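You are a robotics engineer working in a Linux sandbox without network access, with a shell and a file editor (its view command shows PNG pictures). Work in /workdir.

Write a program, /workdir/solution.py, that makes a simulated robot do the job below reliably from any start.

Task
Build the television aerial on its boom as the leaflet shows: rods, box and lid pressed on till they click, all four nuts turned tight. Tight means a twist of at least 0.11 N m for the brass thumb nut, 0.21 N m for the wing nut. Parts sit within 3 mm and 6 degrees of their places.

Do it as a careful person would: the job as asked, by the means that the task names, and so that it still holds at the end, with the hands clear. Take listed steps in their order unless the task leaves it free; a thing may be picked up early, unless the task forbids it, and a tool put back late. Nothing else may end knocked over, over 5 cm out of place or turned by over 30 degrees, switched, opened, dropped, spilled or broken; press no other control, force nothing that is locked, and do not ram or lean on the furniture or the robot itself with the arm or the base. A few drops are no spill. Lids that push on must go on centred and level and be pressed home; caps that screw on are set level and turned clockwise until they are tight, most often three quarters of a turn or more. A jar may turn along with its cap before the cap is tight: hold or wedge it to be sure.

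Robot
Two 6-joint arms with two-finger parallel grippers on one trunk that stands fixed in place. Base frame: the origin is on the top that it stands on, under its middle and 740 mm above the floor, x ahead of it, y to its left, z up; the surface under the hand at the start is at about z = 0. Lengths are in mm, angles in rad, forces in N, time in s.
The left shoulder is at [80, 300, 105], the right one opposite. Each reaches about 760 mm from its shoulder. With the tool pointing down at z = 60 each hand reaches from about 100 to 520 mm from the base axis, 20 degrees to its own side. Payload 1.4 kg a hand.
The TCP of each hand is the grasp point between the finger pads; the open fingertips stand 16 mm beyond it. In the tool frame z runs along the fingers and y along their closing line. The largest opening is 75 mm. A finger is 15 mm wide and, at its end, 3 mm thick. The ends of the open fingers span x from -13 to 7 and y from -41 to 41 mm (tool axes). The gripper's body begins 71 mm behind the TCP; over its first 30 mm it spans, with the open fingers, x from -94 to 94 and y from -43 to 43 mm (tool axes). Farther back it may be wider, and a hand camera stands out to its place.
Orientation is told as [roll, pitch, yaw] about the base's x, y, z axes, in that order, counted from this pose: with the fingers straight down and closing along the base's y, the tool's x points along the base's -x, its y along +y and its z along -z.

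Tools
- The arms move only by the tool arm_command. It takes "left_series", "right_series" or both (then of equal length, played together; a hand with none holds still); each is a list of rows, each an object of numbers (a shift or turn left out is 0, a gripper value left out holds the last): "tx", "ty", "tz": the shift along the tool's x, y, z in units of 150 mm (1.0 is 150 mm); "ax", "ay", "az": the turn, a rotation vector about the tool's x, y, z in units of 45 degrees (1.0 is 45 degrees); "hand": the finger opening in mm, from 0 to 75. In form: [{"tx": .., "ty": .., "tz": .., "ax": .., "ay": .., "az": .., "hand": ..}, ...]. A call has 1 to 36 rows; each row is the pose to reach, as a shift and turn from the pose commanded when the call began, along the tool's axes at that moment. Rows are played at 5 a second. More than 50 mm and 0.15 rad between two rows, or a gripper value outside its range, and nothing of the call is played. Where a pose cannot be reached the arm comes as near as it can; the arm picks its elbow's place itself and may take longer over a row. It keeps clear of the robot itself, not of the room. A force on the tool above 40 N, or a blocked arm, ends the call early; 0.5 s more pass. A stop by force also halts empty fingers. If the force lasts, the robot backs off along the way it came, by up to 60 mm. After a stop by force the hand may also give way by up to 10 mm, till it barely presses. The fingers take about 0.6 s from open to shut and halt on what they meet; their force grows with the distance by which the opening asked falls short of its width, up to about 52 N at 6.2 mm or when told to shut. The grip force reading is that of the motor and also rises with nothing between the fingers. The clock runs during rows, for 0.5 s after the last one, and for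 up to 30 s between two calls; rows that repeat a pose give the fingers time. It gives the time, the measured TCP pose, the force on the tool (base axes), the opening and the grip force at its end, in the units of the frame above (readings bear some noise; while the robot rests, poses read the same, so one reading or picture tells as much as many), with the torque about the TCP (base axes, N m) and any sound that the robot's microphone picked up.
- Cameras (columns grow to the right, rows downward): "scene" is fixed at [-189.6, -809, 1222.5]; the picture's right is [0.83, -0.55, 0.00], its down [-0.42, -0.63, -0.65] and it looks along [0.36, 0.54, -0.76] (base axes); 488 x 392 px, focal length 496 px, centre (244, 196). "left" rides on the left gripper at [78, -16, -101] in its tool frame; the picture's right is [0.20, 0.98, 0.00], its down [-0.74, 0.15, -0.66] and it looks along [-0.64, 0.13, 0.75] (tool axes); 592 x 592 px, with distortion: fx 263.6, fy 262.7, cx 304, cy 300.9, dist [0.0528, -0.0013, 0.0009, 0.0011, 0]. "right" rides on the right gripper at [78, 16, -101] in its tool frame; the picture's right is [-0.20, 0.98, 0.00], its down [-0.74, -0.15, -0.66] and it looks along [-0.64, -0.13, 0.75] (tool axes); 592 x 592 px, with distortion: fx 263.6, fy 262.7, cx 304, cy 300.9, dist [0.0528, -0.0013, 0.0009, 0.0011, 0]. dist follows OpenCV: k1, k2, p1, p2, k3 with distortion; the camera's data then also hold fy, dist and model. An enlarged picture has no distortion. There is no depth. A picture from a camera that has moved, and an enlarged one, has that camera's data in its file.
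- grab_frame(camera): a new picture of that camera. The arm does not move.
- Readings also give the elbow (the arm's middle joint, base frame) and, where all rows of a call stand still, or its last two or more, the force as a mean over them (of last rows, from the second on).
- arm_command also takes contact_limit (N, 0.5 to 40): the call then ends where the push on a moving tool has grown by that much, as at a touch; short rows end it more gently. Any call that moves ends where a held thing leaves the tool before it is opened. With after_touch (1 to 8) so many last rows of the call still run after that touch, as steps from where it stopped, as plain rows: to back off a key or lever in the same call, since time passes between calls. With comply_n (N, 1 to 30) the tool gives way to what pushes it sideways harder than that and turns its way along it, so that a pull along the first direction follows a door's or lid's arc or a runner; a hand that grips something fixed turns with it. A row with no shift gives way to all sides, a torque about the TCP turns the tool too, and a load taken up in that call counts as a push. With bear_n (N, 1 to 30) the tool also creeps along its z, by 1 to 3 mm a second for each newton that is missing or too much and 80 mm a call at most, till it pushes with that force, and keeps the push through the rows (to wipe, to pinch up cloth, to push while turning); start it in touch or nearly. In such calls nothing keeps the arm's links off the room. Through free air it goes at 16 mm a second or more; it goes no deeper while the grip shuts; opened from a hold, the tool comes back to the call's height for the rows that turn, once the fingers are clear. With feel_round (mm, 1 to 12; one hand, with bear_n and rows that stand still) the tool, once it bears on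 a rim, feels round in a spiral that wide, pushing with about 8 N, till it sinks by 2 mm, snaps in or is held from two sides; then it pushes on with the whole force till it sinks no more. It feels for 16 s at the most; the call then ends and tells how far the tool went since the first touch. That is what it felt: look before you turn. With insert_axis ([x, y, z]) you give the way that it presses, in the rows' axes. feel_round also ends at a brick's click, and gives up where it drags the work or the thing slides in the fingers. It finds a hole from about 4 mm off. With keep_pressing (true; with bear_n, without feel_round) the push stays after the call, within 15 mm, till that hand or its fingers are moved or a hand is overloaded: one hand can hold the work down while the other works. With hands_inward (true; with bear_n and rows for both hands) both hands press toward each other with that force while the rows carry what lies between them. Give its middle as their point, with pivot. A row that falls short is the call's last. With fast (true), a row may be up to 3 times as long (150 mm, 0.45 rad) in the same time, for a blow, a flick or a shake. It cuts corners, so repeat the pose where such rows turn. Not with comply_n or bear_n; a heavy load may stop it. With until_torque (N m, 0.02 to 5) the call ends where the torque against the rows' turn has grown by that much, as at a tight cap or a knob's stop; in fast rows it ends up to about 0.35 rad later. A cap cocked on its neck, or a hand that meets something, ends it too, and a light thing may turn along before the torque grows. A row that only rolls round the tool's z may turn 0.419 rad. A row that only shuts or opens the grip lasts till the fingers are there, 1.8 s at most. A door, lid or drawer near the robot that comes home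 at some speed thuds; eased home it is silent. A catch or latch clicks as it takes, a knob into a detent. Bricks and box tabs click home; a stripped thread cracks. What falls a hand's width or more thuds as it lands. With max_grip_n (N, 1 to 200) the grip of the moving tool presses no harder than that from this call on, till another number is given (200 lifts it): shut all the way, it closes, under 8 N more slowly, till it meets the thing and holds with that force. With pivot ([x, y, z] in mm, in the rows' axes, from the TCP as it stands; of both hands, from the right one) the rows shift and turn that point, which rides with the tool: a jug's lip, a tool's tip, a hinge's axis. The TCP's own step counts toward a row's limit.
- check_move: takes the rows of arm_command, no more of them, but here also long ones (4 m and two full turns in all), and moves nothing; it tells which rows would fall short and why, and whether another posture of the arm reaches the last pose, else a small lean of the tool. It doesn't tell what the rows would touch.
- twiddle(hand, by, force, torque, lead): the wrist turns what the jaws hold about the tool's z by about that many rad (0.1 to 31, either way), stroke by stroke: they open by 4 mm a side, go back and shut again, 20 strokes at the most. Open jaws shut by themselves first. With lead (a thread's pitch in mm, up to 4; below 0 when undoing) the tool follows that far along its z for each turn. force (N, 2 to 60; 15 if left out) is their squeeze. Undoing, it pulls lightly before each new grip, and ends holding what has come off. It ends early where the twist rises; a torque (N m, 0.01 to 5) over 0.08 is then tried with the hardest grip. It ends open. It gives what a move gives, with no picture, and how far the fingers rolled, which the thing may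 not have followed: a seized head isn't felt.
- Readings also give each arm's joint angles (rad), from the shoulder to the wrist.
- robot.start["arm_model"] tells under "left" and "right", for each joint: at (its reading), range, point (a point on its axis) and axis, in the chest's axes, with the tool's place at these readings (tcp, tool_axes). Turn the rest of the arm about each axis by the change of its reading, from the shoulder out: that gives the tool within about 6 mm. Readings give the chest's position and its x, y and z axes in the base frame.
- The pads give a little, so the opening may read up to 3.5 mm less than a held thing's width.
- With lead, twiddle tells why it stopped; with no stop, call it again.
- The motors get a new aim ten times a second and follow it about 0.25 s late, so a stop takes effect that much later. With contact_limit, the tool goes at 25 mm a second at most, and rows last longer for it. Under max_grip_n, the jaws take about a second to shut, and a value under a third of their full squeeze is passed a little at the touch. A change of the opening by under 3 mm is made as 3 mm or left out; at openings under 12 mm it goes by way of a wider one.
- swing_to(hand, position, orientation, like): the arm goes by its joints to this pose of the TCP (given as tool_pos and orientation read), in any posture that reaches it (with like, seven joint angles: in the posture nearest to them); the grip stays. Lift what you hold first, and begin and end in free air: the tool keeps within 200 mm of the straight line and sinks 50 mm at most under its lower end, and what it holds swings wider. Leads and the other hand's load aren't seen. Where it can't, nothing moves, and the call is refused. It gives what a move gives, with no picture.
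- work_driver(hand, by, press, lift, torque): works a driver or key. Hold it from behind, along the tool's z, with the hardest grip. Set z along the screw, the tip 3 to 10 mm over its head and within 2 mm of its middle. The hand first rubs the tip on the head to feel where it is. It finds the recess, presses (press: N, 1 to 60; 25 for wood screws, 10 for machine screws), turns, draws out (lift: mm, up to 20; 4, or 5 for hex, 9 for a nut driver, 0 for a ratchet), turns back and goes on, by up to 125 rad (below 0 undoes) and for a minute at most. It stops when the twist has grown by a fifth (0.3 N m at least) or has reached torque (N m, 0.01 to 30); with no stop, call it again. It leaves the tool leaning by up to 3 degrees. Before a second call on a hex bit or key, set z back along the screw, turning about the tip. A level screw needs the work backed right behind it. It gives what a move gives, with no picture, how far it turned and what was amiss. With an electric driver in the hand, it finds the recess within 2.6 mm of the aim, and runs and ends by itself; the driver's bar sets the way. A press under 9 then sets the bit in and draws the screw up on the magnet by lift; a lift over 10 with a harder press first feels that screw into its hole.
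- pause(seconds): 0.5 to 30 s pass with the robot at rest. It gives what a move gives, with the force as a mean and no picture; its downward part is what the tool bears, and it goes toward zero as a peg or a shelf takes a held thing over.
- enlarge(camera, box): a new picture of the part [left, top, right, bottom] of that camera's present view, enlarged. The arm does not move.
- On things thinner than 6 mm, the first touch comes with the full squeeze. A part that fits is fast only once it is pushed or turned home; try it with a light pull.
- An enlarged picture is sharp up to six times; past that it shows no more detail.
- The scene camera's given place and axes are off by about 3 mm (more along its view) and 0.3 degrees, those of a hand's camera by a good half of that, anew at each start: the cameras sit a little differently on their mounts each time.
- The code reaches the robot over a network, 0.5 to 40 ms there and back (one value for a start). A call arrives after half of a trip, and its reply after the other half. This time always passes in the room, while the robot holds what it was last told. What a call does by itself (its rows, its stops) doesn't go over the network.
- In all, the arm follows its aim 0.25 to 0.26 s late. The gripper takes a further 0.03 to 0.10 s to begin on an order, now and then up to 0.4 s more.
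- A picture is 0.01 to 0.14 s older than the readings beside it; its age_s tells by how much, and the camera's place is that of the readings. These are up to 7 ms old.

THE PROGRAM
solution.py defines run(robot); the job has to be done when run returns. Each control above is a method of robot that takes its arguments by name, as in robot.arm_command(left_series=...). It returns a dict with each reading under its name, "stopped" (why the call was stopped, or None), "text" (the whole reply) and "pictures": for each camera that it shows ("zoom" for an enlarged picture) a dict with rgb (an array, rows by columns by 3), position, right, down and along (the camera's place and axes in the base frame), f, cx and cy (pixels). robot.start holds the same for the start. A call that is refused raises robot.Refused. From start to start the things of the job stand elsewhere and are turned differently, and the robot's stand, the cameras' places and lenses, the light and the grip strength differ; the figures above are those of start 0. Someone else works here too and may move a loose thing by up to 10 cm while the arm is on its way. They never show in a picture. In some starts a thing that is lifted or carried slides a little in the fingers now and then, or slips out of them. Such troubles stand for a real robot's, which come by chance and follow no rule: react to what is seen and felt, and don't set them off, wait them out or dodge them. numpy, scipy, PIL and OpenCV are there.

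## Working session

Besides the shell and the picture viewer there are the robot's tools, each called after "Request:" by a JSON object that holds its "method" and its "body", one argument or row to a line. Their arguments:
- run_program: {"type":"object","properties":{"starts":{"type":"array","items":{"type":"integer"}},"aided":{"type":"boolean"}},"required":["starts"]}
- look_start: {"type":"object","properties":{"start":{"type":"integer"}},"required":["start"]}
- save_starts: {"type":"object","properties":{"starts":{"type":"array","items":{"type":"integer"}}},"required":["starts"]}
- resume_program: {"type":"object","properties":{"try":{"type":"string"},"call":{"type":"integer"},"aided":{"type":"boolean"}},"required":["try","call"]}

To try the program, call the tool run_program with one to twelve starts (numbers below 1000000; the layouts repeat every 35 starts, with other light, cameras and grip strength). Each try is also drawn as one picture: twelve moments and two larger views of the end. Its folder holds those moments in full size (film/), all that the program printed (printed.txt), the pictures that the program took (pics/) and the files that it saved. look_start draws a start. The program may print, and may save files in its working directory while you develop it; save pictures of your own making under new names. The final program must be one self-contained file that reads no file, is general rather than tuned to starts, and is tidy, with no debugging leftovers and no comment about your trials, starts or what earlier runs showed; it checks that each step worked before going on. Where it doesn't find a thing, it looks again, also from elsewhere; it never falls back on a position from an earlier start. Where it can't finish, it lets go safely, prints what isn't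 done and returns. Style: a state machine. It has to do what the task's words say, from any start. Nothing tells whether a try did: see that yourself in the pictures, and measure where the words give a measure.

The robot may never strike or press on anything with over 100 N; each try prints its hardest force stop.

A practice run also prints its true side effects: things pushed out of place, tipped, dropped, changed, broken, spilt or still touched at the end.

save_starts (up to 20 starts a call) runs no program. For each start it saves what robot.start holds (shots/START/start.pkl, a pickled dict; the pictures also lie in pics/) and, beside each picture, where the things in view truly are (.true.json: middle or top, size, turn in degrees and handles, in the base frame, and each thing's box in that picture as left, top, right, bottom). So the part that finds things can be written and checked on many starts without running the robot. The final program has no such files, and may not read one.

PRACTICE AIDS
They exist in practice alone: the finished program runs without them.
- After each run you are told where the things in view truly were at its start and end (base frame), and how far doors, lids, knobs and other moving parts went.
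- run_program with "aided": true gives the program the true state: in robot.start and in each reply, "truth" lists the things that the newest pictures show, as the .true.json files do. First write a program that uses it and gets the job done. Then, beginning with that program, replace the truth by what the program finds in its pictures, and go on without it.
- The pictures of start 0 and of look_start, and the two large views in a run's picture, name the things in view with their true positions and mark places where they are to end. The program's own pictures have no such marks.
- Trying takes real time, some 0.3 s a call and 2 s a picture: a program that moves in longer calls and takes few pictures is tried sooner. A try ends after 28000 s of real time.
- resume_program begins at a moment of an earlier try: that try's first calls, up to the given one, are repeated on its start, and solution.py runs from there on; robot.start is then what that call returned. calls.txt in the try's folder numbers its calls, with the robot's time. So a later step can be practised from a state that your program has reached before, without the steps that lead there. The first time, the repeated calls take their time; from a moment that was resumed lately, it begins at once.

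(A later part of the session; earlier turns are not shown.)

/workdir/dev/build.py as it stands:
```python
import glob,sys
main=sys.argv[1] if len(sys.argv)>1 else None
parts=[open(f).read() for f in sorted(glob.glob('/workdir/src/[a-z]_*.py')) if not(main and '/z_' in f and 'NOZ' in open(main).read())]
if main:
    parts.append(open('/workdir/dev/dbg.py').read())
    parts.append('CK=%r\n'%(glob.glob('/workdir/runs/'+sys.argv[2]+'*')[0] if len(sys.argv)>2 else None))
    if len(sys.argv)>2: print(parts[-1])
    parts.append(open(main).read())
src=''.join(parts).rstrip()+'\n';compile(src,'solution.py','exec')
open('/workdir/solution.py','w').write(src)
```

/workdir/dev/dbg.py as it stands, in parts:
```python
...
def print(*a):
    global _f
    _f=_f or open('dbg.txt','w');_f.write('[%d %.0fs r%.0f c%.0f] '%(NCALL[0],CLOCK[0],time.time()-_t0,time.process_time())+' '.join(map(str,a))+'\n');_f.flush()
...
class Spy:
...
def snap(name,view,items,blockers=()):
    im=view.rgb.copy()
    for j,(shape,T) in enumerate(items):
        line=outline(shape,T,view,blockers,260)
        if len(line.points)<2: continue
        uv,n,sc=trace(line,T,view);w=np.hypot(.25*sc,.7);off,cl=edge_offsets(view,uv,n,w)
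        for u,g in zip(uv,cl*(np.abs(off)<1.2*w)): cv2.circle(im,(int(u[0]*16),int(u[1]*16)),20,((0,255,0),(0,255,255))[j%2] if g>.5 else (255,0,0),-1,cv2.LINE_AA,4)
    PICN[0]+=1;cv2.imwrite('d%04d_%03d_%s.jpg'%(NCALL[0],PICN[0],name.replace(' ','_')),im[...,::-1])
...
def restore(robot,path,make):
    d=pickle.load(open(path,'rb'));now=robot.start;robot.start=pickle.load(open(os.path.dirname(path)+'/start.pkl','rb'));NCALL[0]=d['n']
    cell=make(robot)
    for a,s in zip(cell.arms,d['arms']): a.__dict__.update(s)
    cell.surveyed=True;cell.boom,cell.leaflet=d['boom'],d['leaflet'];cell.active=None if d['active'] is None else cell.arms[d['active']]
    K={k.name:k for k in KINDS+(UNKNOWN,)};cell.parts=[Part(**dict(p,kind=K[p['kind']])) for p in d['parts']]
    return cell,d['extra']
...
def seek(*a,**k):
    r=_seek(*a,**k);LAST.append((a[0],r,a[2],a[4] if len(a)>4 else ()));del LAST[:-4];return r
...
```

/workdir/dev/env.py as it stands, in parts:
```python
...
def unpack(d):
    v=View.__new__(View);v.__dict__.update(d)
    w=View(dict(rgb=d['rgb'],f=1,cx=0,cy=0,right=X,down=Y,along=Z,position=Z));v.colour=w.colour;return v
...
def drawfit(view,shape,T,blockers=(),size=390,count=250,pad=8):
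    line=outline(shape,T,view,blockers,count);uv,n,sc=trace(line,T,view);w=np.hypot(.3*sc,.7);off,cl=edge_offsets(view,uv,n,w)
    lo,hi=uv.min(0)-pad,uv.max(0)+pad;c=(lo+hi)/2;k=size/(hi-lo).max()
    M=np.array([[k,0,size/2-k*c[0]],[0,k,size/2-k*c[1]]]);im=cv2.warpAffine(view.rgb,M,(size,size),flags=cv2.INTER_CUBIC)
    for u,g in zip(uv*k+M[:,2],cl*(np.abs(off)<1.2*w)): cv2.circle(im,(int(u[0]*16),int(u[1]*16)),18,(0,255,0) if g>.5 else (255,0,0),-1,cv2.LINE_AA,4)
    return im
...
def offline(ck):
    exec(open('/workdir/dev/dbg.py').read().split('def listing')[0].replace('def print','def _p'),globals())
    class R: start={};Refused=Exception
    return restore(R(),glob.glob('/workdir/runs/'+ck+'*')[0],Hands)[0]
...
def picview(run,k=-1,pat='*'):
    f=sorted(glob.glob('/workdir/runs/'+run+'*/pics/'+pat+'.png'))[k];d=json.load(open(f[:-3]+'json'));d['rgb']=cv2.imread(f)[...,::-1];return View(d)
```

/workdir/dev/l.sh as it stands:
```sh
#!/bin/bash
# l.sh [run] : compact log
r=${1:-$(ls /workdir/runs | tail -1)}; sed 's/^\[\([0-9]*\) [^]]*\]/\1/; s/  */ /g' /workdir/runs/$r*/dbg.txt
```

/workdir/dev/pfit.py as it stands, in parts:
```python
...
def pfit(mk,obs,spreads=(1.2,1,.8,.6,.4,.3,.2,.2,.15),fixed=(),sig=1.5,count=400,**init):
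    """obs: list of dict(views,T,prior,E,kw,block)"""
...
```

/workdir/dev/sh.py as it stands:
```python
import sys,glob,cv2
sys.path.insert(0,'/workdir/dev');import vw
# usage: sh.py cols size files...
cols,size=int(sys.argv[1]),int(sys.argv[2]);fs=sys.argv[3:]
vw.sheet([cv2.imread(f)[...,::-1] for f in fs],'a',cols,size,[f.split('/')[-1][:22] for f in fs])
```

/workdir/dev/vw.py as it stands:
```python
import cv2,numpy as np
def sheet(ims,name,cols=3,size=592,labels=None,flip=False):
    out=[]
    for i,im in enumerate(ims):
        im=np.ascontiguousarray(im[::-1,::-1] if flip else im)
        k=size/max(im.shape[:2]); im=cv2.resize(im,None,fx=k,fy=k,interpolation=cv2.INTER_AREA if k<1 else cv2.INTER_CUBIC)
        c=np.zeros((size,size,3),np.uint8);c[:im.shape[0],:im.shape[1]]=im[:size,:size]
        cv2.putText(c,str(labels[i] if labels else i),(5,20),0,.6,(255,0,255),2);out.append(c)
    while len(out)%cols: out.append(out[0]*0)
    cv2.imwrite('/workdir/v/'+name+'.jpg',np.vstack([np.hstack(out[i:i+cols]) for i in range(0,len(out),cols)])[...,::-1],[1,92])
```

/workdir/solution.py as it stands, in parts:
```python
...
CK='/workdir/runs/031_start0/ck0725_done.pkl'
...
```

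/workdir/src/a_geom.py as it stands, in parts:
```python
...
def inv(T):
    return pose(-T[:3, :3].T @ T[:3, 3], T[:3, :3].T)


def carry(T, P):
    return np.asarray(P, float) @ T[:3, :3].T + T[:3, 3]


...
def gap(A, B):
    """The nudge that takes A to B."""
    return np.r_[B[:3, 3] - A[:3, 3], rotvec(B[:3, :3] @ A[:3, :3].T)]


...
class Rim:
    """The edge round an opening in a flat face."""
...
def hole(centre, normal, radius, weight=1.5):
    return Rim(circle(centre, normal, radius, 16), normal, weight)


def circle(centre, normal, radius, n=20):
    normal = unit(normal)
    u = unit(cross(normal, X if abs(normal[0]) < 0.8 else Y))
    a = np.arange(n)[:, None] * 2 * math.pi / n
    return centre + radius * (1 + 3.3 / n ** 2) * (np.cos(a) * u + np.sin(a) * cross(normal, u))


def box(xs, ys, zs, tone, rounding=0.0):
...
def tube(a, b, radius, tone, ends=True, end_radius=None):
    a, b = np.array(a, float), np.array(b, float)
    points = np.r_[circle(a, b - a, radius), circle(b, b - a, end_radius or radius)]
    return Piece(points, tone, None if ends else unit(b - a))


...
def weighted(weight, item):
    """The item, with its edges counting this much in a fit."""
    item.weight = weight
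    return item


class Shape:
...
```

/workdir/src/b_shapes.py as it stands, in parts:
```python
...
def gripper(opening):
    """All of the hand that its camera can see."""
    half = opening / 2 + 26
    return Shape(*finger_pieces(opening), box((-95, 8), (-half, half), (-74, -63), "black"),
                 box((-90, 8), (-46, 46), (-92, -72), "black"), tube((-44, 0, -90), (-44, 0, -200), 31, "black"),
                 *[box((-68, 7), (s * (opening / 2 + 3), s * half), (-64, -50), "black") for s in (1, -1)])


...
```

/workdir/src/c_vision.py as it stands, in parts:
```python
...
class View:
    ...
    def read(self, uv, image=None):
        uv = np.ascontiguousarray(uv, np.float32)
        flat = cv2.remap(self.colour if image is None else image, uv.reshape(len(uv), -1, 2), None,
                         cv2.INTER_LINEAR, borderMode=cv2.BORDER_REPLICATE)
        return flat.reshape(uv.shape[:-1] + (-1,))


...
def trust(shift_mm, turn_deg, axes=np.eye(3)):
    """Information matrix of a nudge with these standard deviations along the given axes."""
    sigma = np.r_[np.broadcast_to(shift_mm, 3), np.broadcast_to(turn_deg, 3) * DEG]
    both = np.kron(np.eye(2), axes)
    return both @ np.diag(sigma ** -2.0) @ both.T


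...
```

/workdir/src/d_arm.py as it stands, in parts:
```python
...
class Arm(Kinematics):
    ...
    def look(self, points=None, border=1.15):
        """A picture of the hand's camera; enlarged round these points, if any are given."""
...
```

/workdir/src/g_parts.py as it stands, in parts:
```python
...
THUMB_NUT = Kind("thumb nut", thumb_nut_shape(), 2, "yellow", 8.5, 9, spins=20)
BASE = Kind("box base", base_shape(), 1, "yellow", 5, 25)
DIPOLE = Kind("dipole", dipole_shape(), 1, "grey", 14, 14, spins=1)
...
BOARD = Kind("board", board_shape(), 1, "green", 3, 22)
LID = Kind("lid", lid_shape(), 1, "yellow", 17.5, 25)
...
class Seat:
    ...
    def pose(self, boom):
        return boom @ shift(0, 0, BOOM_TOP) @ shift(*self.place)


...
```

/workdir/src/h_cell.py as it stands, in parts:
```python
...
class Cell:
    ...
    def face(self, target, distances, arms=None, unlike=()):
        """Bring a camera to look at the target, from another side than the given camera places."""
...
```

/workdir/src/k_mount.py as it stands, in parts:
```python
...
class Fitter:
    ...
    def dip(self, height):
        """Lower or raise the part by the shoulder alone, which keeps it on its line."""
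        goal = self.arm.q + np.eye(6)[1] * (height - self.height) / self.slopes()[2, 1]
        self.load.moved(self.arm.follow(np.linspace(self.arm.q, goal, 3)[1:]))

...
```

```bash
cd /workdir && dev/l.sh | tail -n +91 | grep -v "settled\|refind\|hold.follow" | sed "s/{'centre'://; s/'foot_top_z'.*//; s/'yaw'://; s/'tilt'://; s/stopped in row.*measured one/STOP/" | cut -c1-150 | awk '/ wind| regrip/{n++; if(n>14 && n%5>1) next} {print}' | head -100
```

```text
943 held thumb nut True [0.96, 0.96] G [-1.8 0.3 1.8 -0.2 -0.2 -0.5] gap 13.5
945 look 0.78 [-2.1 0.2 0.3 -0.1 3.8 -0.8] guide 0.75 [-0.2 0.2 -0. ] off [ 0.6 1.9 23.4 2.6 -2.2 -0.4] T[351, 115, 79] -38 2
947 look 0.96 [-1.7 0.3 1.6 -0.3 -0.3 -1.4] guide 0.86 [-0.6 0. 0. ] off [-0.9 -1.3 15.5 -3.2 2.3 -0.4] T[351, 113, 69] -37 5
950 look 0.96 [-1.8 0.4 1.8 -0.3 -0.4 -1.9] guide 0.9 [-0.1 0.3 0. ] off [-0.3 0.2 15.3 -2.9 2.1 -0.8] T[352, 114, 69] -37 4
951 dip 6.1 -> 11.1 [-0.1 -0.8 0. ]
952 look 0.96 [-1.9 0.4 2. -0.3 -0.6 -2.5] guide 0.85 [-0. 0.8 0.1] off [-0.1 -0.8 11.2 -3. 2.7 -1.4] T[352, 114, 64] -37 4
953 dip 14.6 -> 11.2 [ 1.4 0.5 -0.9]
954 look 0.97 [-1.8 0.4 2. -0.2 -0.5 -3. ] guide 0.88 [-0.1 0.5 0.1] off [ 0.2 -0.6 11.1 -2.9 2.7 -1.9] T[352, 114, 65] -37 4
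959 look 0.96 [-1.8 0.4 2. -0.3 -0.4 -3.3] guide 0.9 [-0. 0.2 0.1] off [-0.7 -0.2 13.6 -3.1 2.3 -2.1] T[352, 114, 67] -37 4
962 look 0.96 [-1.8 0.4 2. -0.3 -0.4 -3.6] guide 0.91 [0.5 0.2 0.1] off [-0.7 -0.1 13.8 -3.1 2.2 -2.4] T[352, 114, 67] -37 4
963 dip 6.1 -> 11.8 [-1. 0.8 -0.3]
964 look 0.95 [-1.8 0.5 2. -0.3 -0.5 -4. ] guide 0.89 [0.2 0.4 0.2] off [-0. -0.6 11.8 -3. 2.6 -2.8] T[352, 114, 65] -37 4
965 dip 14.6 -> 11.9 [1.8 0. 0.2]
966 look 0.96 [-1.8 0.5 1.9 -0.3 -0.5 -5.1] guide 0.88 [-0.2 0.1 0.8] off [ 0.6 -0.4 11.8 -3.1 2.4 -3.9] T[353, 113, 66] -37 4
972 look 0.97 [-1.8 0.5 2. -0.3 -0.4 -5.4] guide 0.89 [ 0.6 -0.2 0.8] off [-2.4 0.5 13.4 -3. 2.7 -4. ] T[350, 114, 67] -37 4
975 look 0.97 [-1.8 0.5 2. -0.2 -0.4 -6. ] guide 0.91 [ 0.4 -0. 0.8] off [-0. -0.6 13.2 -3.2 2.2 -4.6] T[352, 113, 67] -37 4
976 dip 6.1 -> 6.1 [-0.2 0.4 0.3]
977 look 0.97 [-2.7 0.6 2.1 0. 3.6 -6.2] guide 0.89 [-0.4 0.6 0.8] off [ 0.1 -1. 6.1 0.2 1.1 -4.7] T[352, 113, 60] -33 0
979 look 0.96 [-2.5 0.9 2.3 1.4 3.4 -6.8] guide 0.83 [-0.4 -0.4 0.8] off [ 0.3 -0.8 5.5 0.3 0.7 -1.2] T[352, 113, 60] -31 0
981 wind 3.51 None z 52.2 roll 1.88 M 0.04 F [-1.9 0.8 1.1]
1000 regrip (30.0, 0.0) 0.91 [ 0.01 0.74 -0.79 0.36 -0.31 0.27] z 53.4 gap 13.3  [352.0, 112.0, 60.0],  131.0,  0, 
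1001 wind 1.69 None z 53.2 roll 1.82 M 0.0 F [ 1.3 -0.5 2.5]
1007 regrip (30.0, 0.0) 0.96 [-0.3 -0.22 0.09 0.56 0.42 0.2 ] z 52.7 gap 13.3  [353.0, 112.0, 59.0],  34.0,  1, 
1009 wind 3.90 None z 52.3 roll 1.94 M 0.03 F [-1.7 0.8 2.3]
1023 regrip (30.0, 0.0) 0.94 [ 0.1 0.93 -0.38 0.1 0.14 -0.1 ] z 52.1 gap 13.3  [352.0, 112.0, 59.0],  174.0,  0, 
1025 wind 4.03 None z 51.7 roll 1.89 M -0.01 F [0.8 0.6 3.2]
1035 regrip (30.0, 0.0) 0.91 [-0.72 0.25 -0.88 0.02 -0.07 0.18] z 51.6 gap 13.3  [352.0, 112.0, 58.0],  -58.0,  0, 
1037 wind 3.77 None z 51.2 roll 1.88 M -0.04 F [ 0.2 -1.4 2.9]
1050 regrip (30.0, 0.0) 0.92 [-0.55 -0.22 1.21 -0.23 0.59 0.14] z 51.7 gap 12.7  [353.0, 112.0, 58.0],  98.0,  1, 
1052 wind 3.77 None z 51.3 roll 1.86 M 0.02 F [ 0.9 -0.3 2.5]
1058 regrip (30.0, 0.0) 0.95 [-0.09 0.62 -0.28 0.26 -0.45 0.18] z 50.7 gap 12.9  [352.0, 112.0, 58.0],  -121.0,  0, 
1060 wind 3.77 None z 50.3 roll 1.86 M -0.02 F [-0.3 -0.7 2.6]
1067 regrip (30.0, 0.0) 0.97 [-0.28 0.31 -0.85 0.3 -0.11 0.25] z 50.4 gap 12.9  [353.0, 112.0, 57.0],  14.0,  1, 
1069 wind 3.77 None z 50.0 roll 1.85 M 0.07 F [-2.8 2.7 0.4]
1076 regrip (30.0, 0.0) 0.9 [ 0.31 0.49 -1.13 0.26 -0.42 0.27] z 49.6 gap 12.9  [352.0, 112.0, 57.0],  150.0,  0, 
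1099 regrip (30.0, 0.0) 0.94 [-0.36 0.67 -1.22 0.17 -0.21 0.39] z 48.9 gap 12.9  [352.0, 112.0, 56.0],  61.0,  0, 
1100 ! arm_command STOP'}
1100 wind 3.77 STOP z 48.8 roll -0.47 M -0.02 F [ 1.2 -0.9 1.5]
1129 tighten 0.17 [0.08, 0.12, 0.12, 0.13, 0.2, 0.17, 0.12, 0.13, 0.12, 0.05]
1144 ! arm_command STOP'}
1148 regrip (200, 0.0) 0.96 [-0.16 -0.02 -1.05 0.11 0.07 0.28] z 48.5 gap 12.3  [352.0, 112.0, 56.0],  -40.0,  0, 
1156 tighten 0.25 [0.17, 0.2, 0.2, 0.2, 0.22, 0.23, 0.29]
1156 MOUNTED thumb nut [-0.05 -1.93 2.5 2.66 -1.01 -4.78]
1159 TRUE  [352.0, 112.0, 56.0],  -59.0,  0, 
1159 PLAN thumb nut [125. -27. 7.] left w 14 cost 0.00 tool z [-0. 0.01 -1. ] mounts True
1172 held thumb nut True [0.95, 0.95] G [ 0.3 0.2 0.5 -0.4 -0. 0.4] gap 13.3
1174 look 0.72 [ 0.8 0.1 -1.1 0. 1.2 0.4] guide 0.65 [ 0.3 -0.4 -0.1] off [-0.3 2.7 23.5 1.4 0.7 0.2] T[307, 115, 78] 25 1
1176 look 0.94 [ 0.5 0.3 0.4 -0.1 -0.6 0.6] guide 0.94 [-0.5 -0.2 -0.1] off [-0.1 -1.4 13.8 -1.6 0.6 -0.1] T[308, 113, 67] 25 3
1179 look 0.92 [ 0.1 0.4 1. 0.1 -0.4 0.9] guide 0.92 [-0.1 -0.4 -0.1] off [ 0.8 -0.3 14.1 -1.1 0.5 0.4] T[308, 114, 67] 25 2
1183 look 0.93 [ 0.1 0.4 1. -0. -0.5 1.4] guide 0.91 [ 0.3 0.2 -0.1] off [ 0.6 -0.3 14.3 -1.2 0.4 1. ] T[308, 114, 67] 25 2
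1184 dip 6.1 -> 7.0 [ 0.8 -0.3 1. ]
1185 look 0.94 [-0.2 0.4 1. 0.1 1.1 1.2] guide 0.83 [-0.2 0.3 -0.1] off [ 0.2 -0.4 6.9 0.8 1.4 0.8] T[308, 112, 60] 23 0
1187 look 0.94 [-0.4 0.4 1. 0.2 2.1 1.4] guide 0.87 [-0.2 1.6 -0.1] off [-0.4 -2.4 6.5 0.7 -0.1 -0. ] T[307, 112, 59] 22 2
1189 wind 3.90 None z 52.4 roll 1.85 M 0.02 F [-0.8 1.5 0.8]
1201 wind 3.77 None z 52.4 roll 1.83 M -0.01 F [-0.8 0.9 1.9]
1205 regrip (30.0, 0.0) 0.88 [ 0.2 0.1 -0.52 0.21 0.02 0.24] z 52.4 gap 13.3  [308.0, 112.0, 59.0],  70.0,  0, 
1221 regrip (30.0, 0.0) 0.92 [-0.76 0.2 0.15 0.21 0.02 0.11] z 51.3 gap 12.9  [308.0, 112.0, 58.0],  10.0,  0, 
1223 wind 3.77 None z 50.8 roll 1.81 M 0.02 F [-0.6 0.6 1.7]
1241 wind 4.03 None z 49.7 roll 1.90 M -0.03 F [ 1.4 -0.8 4.4]
1249 regrip (30.0, 0.0) 0.95 [ 0.12 0.79 -1.32 0.03 0.08 -0.15] z 49.8 gap 12.9  [308.0, 111.0, 56.0],  52.0,  0, 
1257 ! arm_command STOP'}
1268 regrip (200, 0.0) 0.93 [ 0.11 -0.85 0.91 -1. 0.16 -0.09] z 48.7 gap 12.3  [307.0, 112.0, 55.0],  18.0,  1, 
1275 tighten 0.25 [0.15, 0.19, 0.14, 0.24, 0.26, 0.25]
1275 MOUNTED thumb nut [ 0.98 -1.43 4.46 2.9 -0.9 -9.28]
1278 TRUE  [308.0, 112.0, 56.0],  0.0,  0, 
1278 PLAN lid [508. 166. 12.] left w 43 cost 0.00 tool z [ 0.44 -0.13 -0.89] mounts False
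1299 held lid True [0.71, 0.71] G [ 0.2 -0.4 0.8 0.5 0.2 0.7] gap 42.0
1299 dest [440. 465. 0.] tilt 0
1303 set down p [438.8 431.6 72.5] F [-1.4 0. -0.2] aim-m [-3. -6. -2. 0. -4. 4.] gap 56.8
1303 PLAN lid [440. 465. 18.] left w 43 cost 0.00 tool z [ 0. 0. -1.] mounts True
1321 held lid True [0.91, 0.92] G [-0.8 -0.1 -0.3 -0.2 -0. -0.2] gap 42.2
```

```bash
cd /workdir && tail -1 runs/032*/dbg.txt | cut -c1-60; tail -1 runs/027*/dbg.txt | cut -c1-60;  tail -1 runs/017_start0/dbg.txt | cut -c1-60; awk '{print $4}' runs/032*/calls.txt | sort | uniq -c; ls runs/032*/*.pkl; python dev/sh.py 3 560 runs/032_start0/d0758* runs/032_start0/d0812* runs/032_start0/d0952* runs/032_start0/d1278* runs/032_start0/d1299* runs/032_start0/d1321*
```

```text
[1321 2295s r1704 c23]   held lid True [0.91, 0.92] G [-0.8 
[606 1173s r862 c11]   settled [-2.79 -0.32 -3.02  0.06  0.5
[103 248s r162 c31]      wing nut [ 494.5 -130.     5.8] til
   1049 arm_command
    217 enlarge
     48 grab_frame
      7 swing_to
runs/032_start0/ck0735_held_dipole.pkl
runs/032_start0/ck0763_done_dipole.pkl
runs/032_start0/ck0794_held_board.pkl
runs/032_start0/ck0903_done_board.pkl
runs/032_start0/ck0943_held_thumb_nut.pkl
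runs/032_start0/ck0979_on_thumb_nut.pkl
runs/032_start0/ck1159_done_thumb_nut.pkl
runs/032_start0/ck1172_held_thumb_nut.pkl
runs/032_start0/ck1187_on_thumb_nut.pkl
runs/032_start0/ck1278_done_thumb_nut.pkl
runs/032_start0/ck1321_held_lid.pkl
runs/032_start0/start.pkl
```

View /workdir/v/a.jpg

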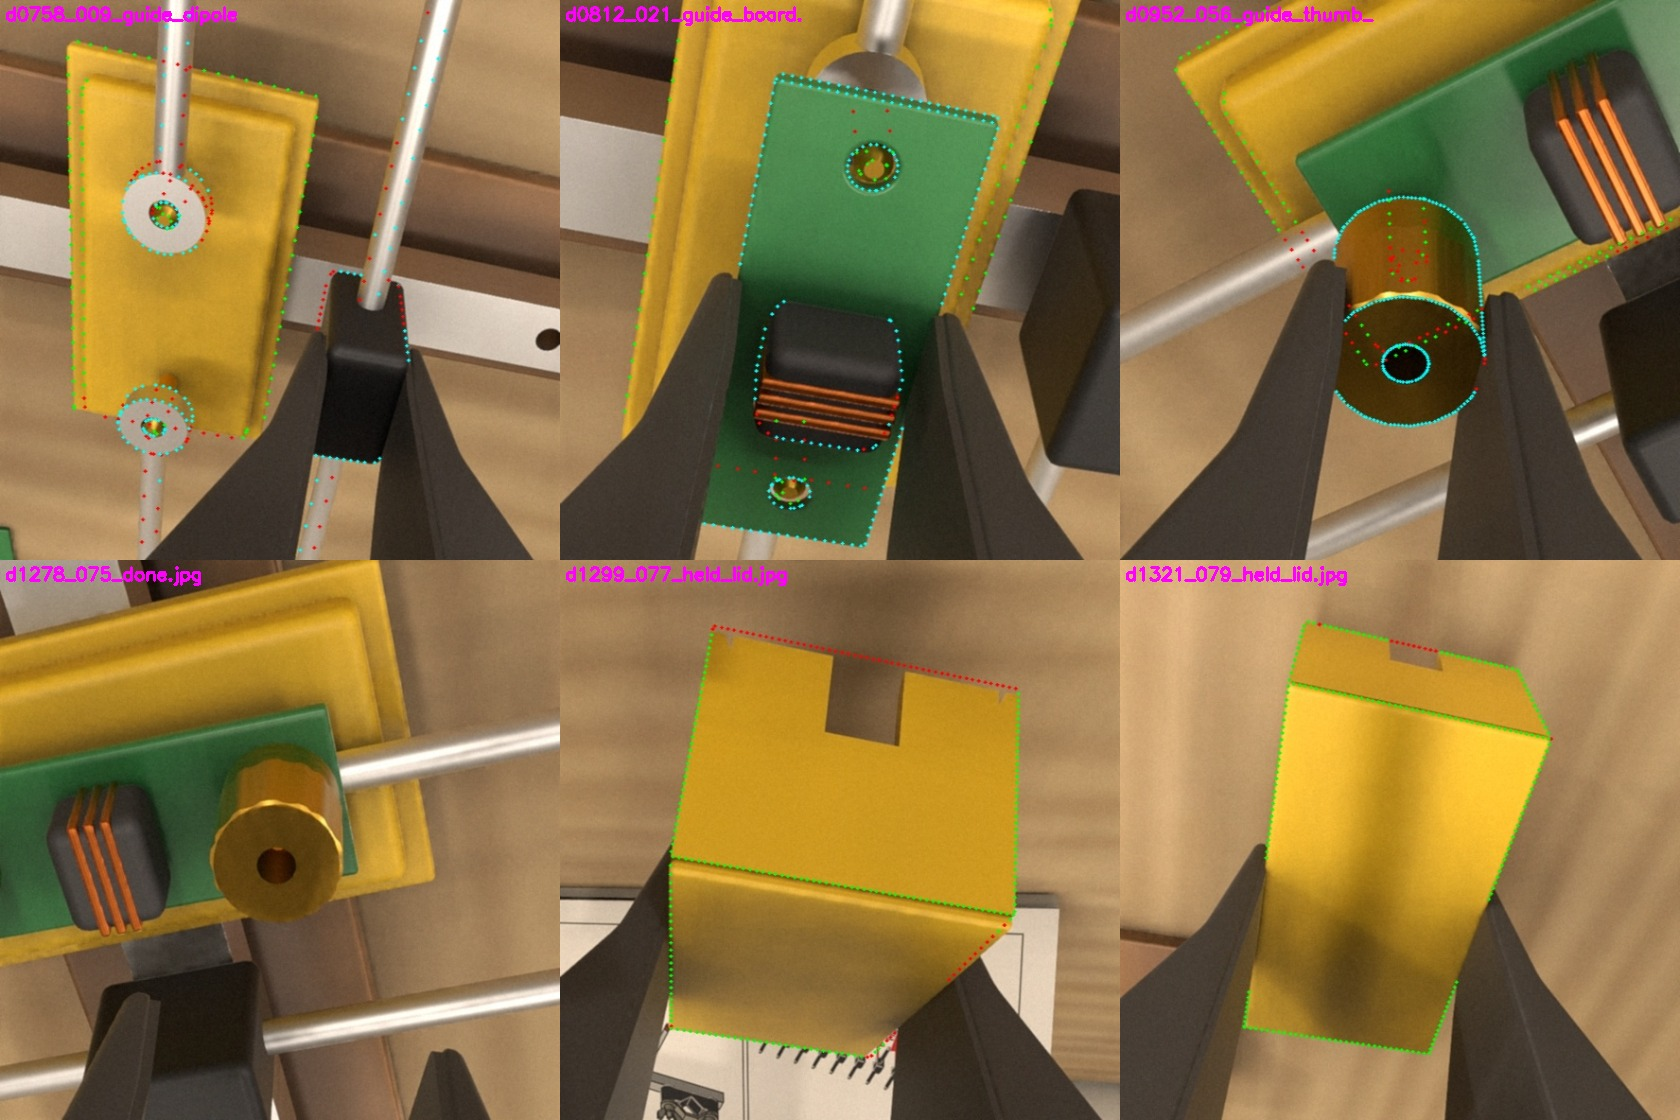

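```bash
cd /workdir && grep -h "PLAN\|MOUNTED\| held " runs/032*/dbg.txt runs/027*/dbg.txt | cut -c1-52 | paste - - ; for r in 014* 016* 017*; do for d in runs/$r; do echo $d $(tail -1 $d/dbg.txt 2>/dev/null | cut -c1-24) $(tail -1 $d/calls.txt); done; done; nproc; uptime; ps aux --sort=-%cpu | head -5 | cut -c1-150
```

```text
[725 0s r26 c1] PLAN dipole [499. 510.  17.] left w 	[735 1292s r37 c2]   held dipole True [0.65, 0.65] G
[760 1313s r62 c3] MOUNTED dipole [-0.06  0.13  0.02	[763 1316s r66 c4] PLAN board [485.  55.  -0.] left 
[782 1334s r79 c5]   held board True [0.9, 0.9] G [ 	[786 1344s r86 c5] PLAN board [125. -35.   3.] left 
[794 1353s r94 c6]   held board True [0.91, 0.91] G 	[900 1425s r189 c10] MOUNTED board [ 0.25  0.19  0.2
[903 1429s r193 c11] PLAN thumb nut [497. -77.   4.]	[917 1452s r207 c12]   held thumb nut True [0.98, 0.
[921 1460s r214 c12] PLAN thumb nut [ 267. -123.    	[943 1491s r233 c13]   held thumb nut True [0.96, 0.
[1156 1896s r1086 c17] MOUNTED thumb nut [-0.05 -1.9	[1159 1899s r1092 c17] PLAN thumb nut [125. -27.   7
[1172 1915s r1103 c18]   held thumb nut True [0.95, 	[1275 2239s r1662 c21] MOUNTED thumb nut [ 0.98 -1.4
[1278 2242s r1666 c21] PLAN lid [508. 166.  12.] lef	[1299 2263s r1681 c22]   held lid True [0.71, 0.71] 
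[1303 2273s r1690 c22] PLAN lid [440. 465.  18.] lef	[1321 2295s r1704 c23]   held lid True [0.91, 0.92] 
[218 416s r3 c1]   held wing nut True [0.74] G-nomin	[220 417s r5 c1]   held wing nut True [0.83] G-nomin
[224 420s r9 c1]   held wing nut True [0.84] G-nomin	[229 423s r12 c1]   held wing nut True [0.85] G-nomi
[231 424s r14 c1]   held wing nut True [0.84] G-nomi	[233 426s r16 c1]   held wing nut True [0.84] G-nomi
[235 427s r19 c2]   held wing nut True [0.83] G-nomi	[237 429s r23 c2]   held wing nut True [0.81] G-nomi
[384 748s r381 c3] MOUNTED wing nut [  1.06   0.2   	[387 751s r384 c4] PLAN wing nut [ 498. -120.    6.]
[400 768s r397 c5]   held wing nut True [0.9, 0.9] G	[404 780s r406 c5] PLAN wing nut [250. 394.   9.] le
[413 795s r418 c6]   held wing nut True [0.87, 0.87]	[415 798s r421 c6]   held wing nut True [0.73] G-nom
[417 800s r423 c7]   held wing nut True [0.8] G-nomi	[420 802s r426 c7]   held wing nut True [0.81] G-nom
[423 803s r428 c7]   held wing nut True [0.81] G-nom	[429 807s r431 c7]   held wing nut True [0.83] G-nom
[432 809s r433 c7]   held wing nut True [0.82] G-nom	[434 810s r436 c7]   held wing nut True [0.81] G-nom
[436 812s r439 c7]   held wing nut True [0.77] G-nom	[595 1160s r852 c9] MOUNTED wing nut [  0.92   2.05 
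[598 1163s r854 c9] PLAN box base [464. 291.  15.] l	
runs/014_start1 tile [ 173. -483. 0.] 101 214.6 s arm_command
runs/016_start0 tile [ 184. -386. 0.] 107 242.7 s arm_command
runs/016_start14 tile [ 172. -185. 0.] 100 220.8 s arm_command
runs/016_start16 left True [ 1.12 -0.37 16 31.3 s grab_frame
runs/016_start2 left False [-0.47 -0.65 43 79.2 s grab_frame
runs/016_start3 tile [171. -83. 0.] ri 106 223.0 s arm_command
runs/016_start8 tile [ 177. -582. 0.] 108 256.0 s arm_command
runs/017_start0 [103 248s r162 c31] 103 247.7 s enlarge
runs/017_start18 [103 260s r172 c36] 103 259.8 s enlarge
runs/017_start4 [54 113s r72 c6] ! gr 54 113.2 s grab_frame
2
 13:38:36 up  3:58,  0 users,  load average: 0.09, 0.04, 0.01
USER       PID %CPU %MEM    VSZ   RSS TTY      STAT START   TIME COMMAND
root         1  0.2  0.3  65848 13512 ?        S<Ll 09:40   0:40 /process_api --firecracker-init --addr 0.0.0.0:2024 --max-ws-buffer-size 32768 --bloc
root      1356  0.2  0.0      0     0 ?        I    09:51   0:31 [kdamond.0]
root        43  0.0  0.0      0     0 ?        SN   09:40   0:02 [khugepaged]
```

```bash
cd /workdir && cat > dev/m10.py <<'E'
# NOZ
def run(robot):
    robot=Spy(robot);cell,e=restore(robot,CK,Hands);L=[]
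    lid=[p for p in cell.parts if p.kind is LID][0];dip=[p for p in cell.parts if p.kind is DIPOLE][0]
    for part,t,r,arms in ((lid,lid.core,48,None),(dip,carry(dip.pose,(0,-18,14)),55,cell.arms[:1]),(dip,carry(dip.pose,(-60,-18,11)),55,cell.arms[:1])):
      seen=[]
      for k in range(5 if r==48 or t[0]>300 else 3):
        try: arm=cell.face(t,(170,195),arms,unlike=seen)
        except Trouble as e: print(e);continue
        v=arm.look(t+circle((0,0,0),Z,r),1.1);seen.append(v.pose[:3,3]);snap(part.kind.name,v,[]);L.append(dict(rgb=v.rgb,f=v.f,centre=v.centre,pose=v.pose,size=v.size,dist=v.dist,kind=part.kind.name,T=part.pose,tool=arm.pose))
    pickle.dump(L,open('views.pkl','wb'))
E
python dev/build.py dev/m10.py 032_start0/ck1278
```

```text
CK='/workdir/runs/032_start0/ck1278_done_thumb_nut.pkl'
```

Request:
{"method": "resume_program", "body": {
  "try": "032_start0",
  "call": 1278
}}

```text
start 0: the program ran to its end; ended at 2288 s after 27 calls; force stops 0; side effects: none; picture: runs/033_start0/film.png
truly, at the start (base frame, mm): folded dipole middle [476.0, 504.0, 11.0], turned -149.0 degrees; matching board middle [478.0, 52.0, 7.0], turned -87.0 degrees; mast clamp block middle [227.0, 440.0, 11.0], turned 176.0 degrees; mast clamp strap middle [687.0, 407.0, 8.0], turned 54.0 degrees; short aerial rod middle [195.0, -409.0, 8.0], turned 138.0 degrees; short aerial rod middle [196.0, -222.0, 8.0], turned -12.0 degrees; short aerial rod middle [444.0, -271.0, 8.0], turned 22.0 degrees; short aerial rod middle [582.0, -336.0, 8.0], turned 149.0 degrees; short aerial rod middle [331.0, -394.0, 8.0], turned 36.0 degrees; short aerial rod middle [587.0, -437.0, 8.0], turned -104.0 degrees; short aerial rod middle [184.0, 0.0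, 8.0], turned -176.0 degrees; short aerial rod middle [416.0, -127.0, 8.0], turned -11.0 degrees; long reflector rod middle [160.0, 204.0, 8.0], turned -6.0 degrees; junction box base middle [457.0, 291.0, 19.0], turned -83.0 degrees; brass thumb nut middle [484.0, -77.0, 9.0], turned 167.0 degrees; junction box lid middle [494.0, 162.0, 18.0], turned 69.0 degrees
truly, at the end (base frame, mm): folded dipole middle [330.0, 130.0, 45.0], turned -90.0 degrees; matching board middle [329.0, 112.0, 52.0], turned -91.0 degrees; mast clamp block middle [330.0, 257.0, 42.0], turned 90.0 degrees; mast clamp strap middle [330.0, 257.0, 61.0], turned -90.0 degrees; short aerial rod middle [444.0, -271.0, 8.0], turned 22.0 degrees; short aerial rod middle [582.0, -336.0, 8.0], turned 149.0 degrees; short aerial rod middle [331.0, -394.0, 8.0], turned 36.0 degrees; short aerial rod middle [587.0, -437.0, 8.0], turned -104.0 degrees; short aerial rod middle [184.0, 0.0, 8.0], turned -176.0 degrees; short aerial rod middle [416.0, -127.0, 8.0], turned -11.0 degrees; long reflector rod middle [160.0, 204.0, 8.0], turned -6.0 degrees; junction box base middle [330.0, 112.0, 39.0], turned -90.0 degrees; brass thumb nut middle [352.0, 112.0, 56.0], turned -59.0 degrees; brass thumb nut middle [308.0, 112.0, 56.0], turned 0.0 degrees; junction box lid middle [494.0, 162.0, 18.0], turned 69.0 degrees; wing nut middle [330.0, 283.0, 68.0], turned 167.0 degrees
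```

```bash
cd /workdir && python dev/sh.py 5 380 runs/033_start0/d1*.jpg
```

```text
(no output)
```

View /workdir/v/a.jpg

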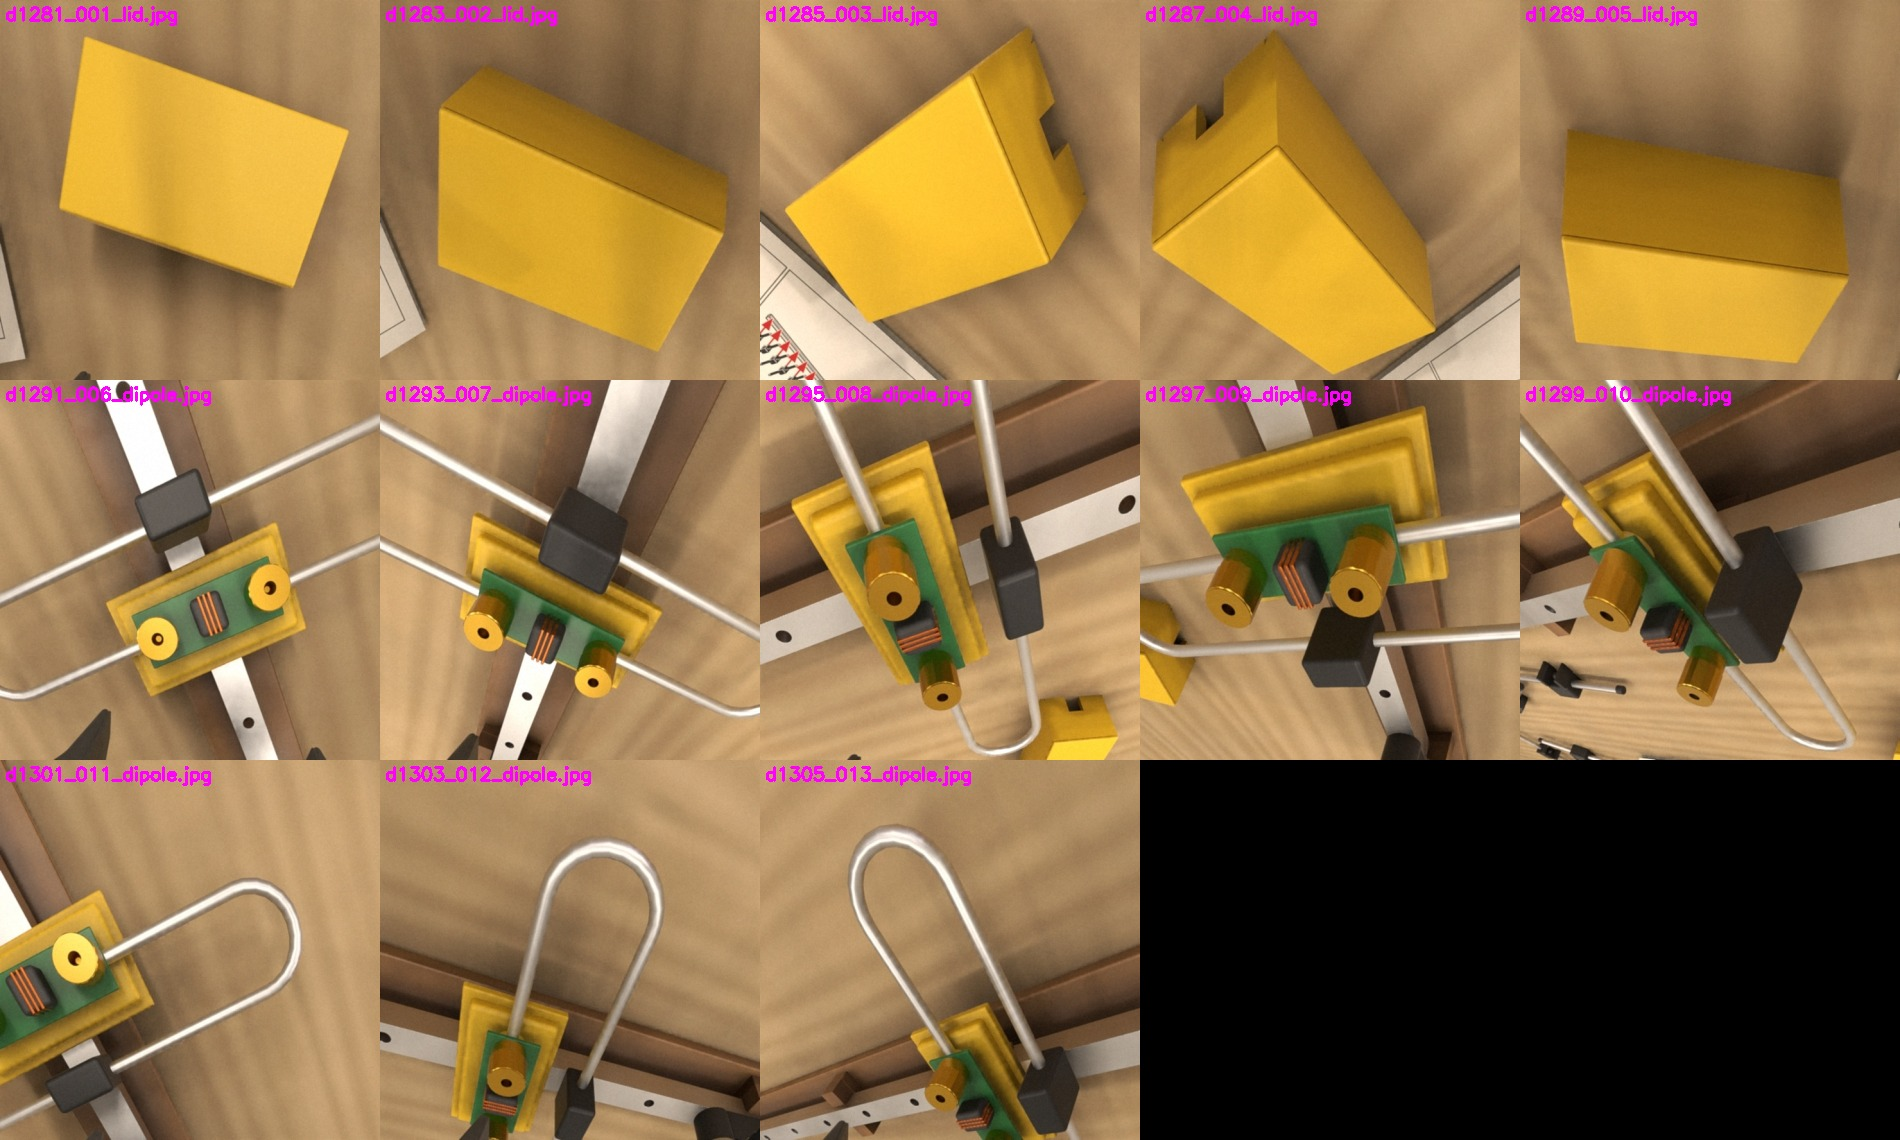

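```bash
cd /workdir && export OMP_NUM_THREADS=1 OPENBLAS_NUM_THREADS=1 && cat > dev/t42.py <<'E'
exec(open('/workdir/dev/env.py').read());exec(open('/workdir/dev/pfit.py').read())
D=pickle.load(open('/workdir/runs/033_start0/views.pkl','rb'));ims=[]
def lid(L=38.5,W=21.5,H=35.,s=32.6,nw=5.,nh=13.,r=.8):
    items=[box((-L,L),(-W,W),(0,s),"yellow"),box((-L,L),(-W,W),(s-.5,H),"yellow",r)]
    for k in (1,-1): items.append(Rim(np.array([(k*L,y,z) for y,z in ((-nw,0),(nw,0),(nw,nh),(-nw,nh))]),k*X))
    return Shape(*items)
obs=[]
for d in D:
    if d['kind']=='lid':
        v=unpack({k:d[k] for k in('rgb','f','centre','pose','size','dist')});f=seek(lid(),d['T'],v,np.linalg.inv(trust(5,2.)));obs.append(dict(views=[v],T=f.pose,E=f.pose,prior=trust(3,1.)))
for ck,k in (('032_start0/ck1321',-1),):
    cell=offline(ck);arm=cell.active;part=[p for p in cell.parts if p.held][0];v=picview('032',k);v.pose=arm.pose@arm.mount
    obs.append(dict(views=[v],T=part.pose,E=part.pose,prior=trust(3,1.),block=[(gripper(43),arm.pose)]))
par=pfit(lid,obs,fixed=('L','r'));S=lid(**par);ims+=[drawfit(o['views'][0],S,o['T'],o.get('block',()),size=470,count=200) for o in (obs[3],obs[4],obs[5])]
def dip(a=11.8,b=6.9,z0=0.,z1=28.,r=1.8,tz=11.5,tr=2.,ey=35.4,ex=22.,er=6.8,e0=8.6,e1=13.4,hr=2.1,bx=82.5):
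    items=[box((-a,a),(-b,b),(z0,z1),"black",r)]
    for s in (1,-1):
        bend=[(s*(bx+ey/2*math.sin(t)),ey/2*(math.cos(t)-1),tz) for t in np.linspace(0,math.pi,8)]
        path=[(s*11,0,tz),*bend,(s*28,-ey,tz)]
        items+=[weighted(.5,tube(p,q,tr,"metal",ends=False)) for p,q in zip(path,path[1:])]
        items+=[tube((s*ex,-ey,e0),(s*ex,-ey,e1),er,"metal"),hole((s*ex,-ey,e1),Z,hr)]
    return Shape(*items)
obs=[];cell=offline('032_start0/ck1278');others=[(p.kind.shape,p.pose) for p in cell.parts if p.mounted and p.kind in(BOARD,THUMB_NUT,BASE)]
for d in D:
    if d['kind']=='dipole':
        v=unpack({k:d[k] for k in('rgb','f','centre','pose','size','dist')});B=[p for p in cell.parts if p.kind is BASE][0].pose
        g=seek(BASE.shape,B,v,np.linalg.inv(trust(2,.5)),[o for o in others if o[0] is not BASE.shape]+[(DIPOLE.shape,d['T'])]);v.pose=B@inv(g.pose)@v.pose
        f=seek(dip(),d['T'],v,np.linalg.inv(trust(1,.5)),others);obs.append(dict(views=[v],T=f.pose,E=d['T'],prior=trust(.5,.4),block=others));print(round(g.score,2),round(f.score,2),gap(d['T'],f.pose)[:3])
cell=offline('032_start0/ck0735');arm=cell.active;part=[p for p in cell.parts if p.held][0]
fs=sorted(glob.glob('/workdir/runs/032_start0/pics/*zoom.png'));print(len(fs),fs[:8])
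for k in (1,4,6,8):
    v=picview('032',k,'*zoom');v.pose=arm.pose@arm.mount;hand=[(gripper(14),arm.pose)]
    f=seek(dip(),part.pose,v,np.linalg.inv(trust(1.5,1.)),hand);print(f.score);obs.append(dict(views=[v],T=f.pose,E=f.pose,prior=trust(3,2.),block=hand))
par=pfit(dip,obs,fixed=('ex','r'));S=dip(**par);ims+=[drawfit(o['views'][0],S,o['T'],o.get('block',()),size=470,count=300) for o in (obs[2],obs[4],obs[7],obs[8],obs[10])]
sheet(ims,'a',4,470)
E
python dev/t42.py
```

```text
lid score 0.77 W=21.37, H=35.06, s=33.61, nw=4.89, nh=11.64
0.92 0.63 [ 0.57 -0.84  1.77]
0.88 0.61 [ 1.44  0.58 -0.08]
0.79 0.61 [ 0.52  0.3  -0.21]
0.85 0.7 [ 0.41  0.47 -0.59]
0.88 0.65 [ 0.91  0.76 -1.  ]
0.96 0.61 [ 0.89  0.4  -0.59]
0.75 0.62 [0.33 0.46 0.17]
0.84 0.66 [ 0.41  0.18 -0.66]
98 ['/workdir/runs/032_start0/pics/1011_zoom.png', '/workdir/runs/032_start0/pics/1015_zoom.png', '/workdir/runs/032_start0/pics/1018_zoom.png', '/workdir/runs/032_start0/pics/1020_zoom.png', '/workdir/runs/032_start0/pics/1022_zoom.png', '/workdir/runs/032_start0/pics/1027_zoom.png', '/workdir/runs/032_start0/pics/1030_zoom.png', '/workdir/runs/032_start0/pics/1032_zoom.png']
0.3563932950653108
0.47150041495185735
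0.34603647701838547
0.4379977396585875
dip score 0.50 a=11.72, b=6.82, z0=0.09?, z1=27.79?, tz=11.12?, tr=2.07, ey=35.97, er=6.70?, e0=8.60?, e1=13.45?, hr=2.10?, bx=82.09
```

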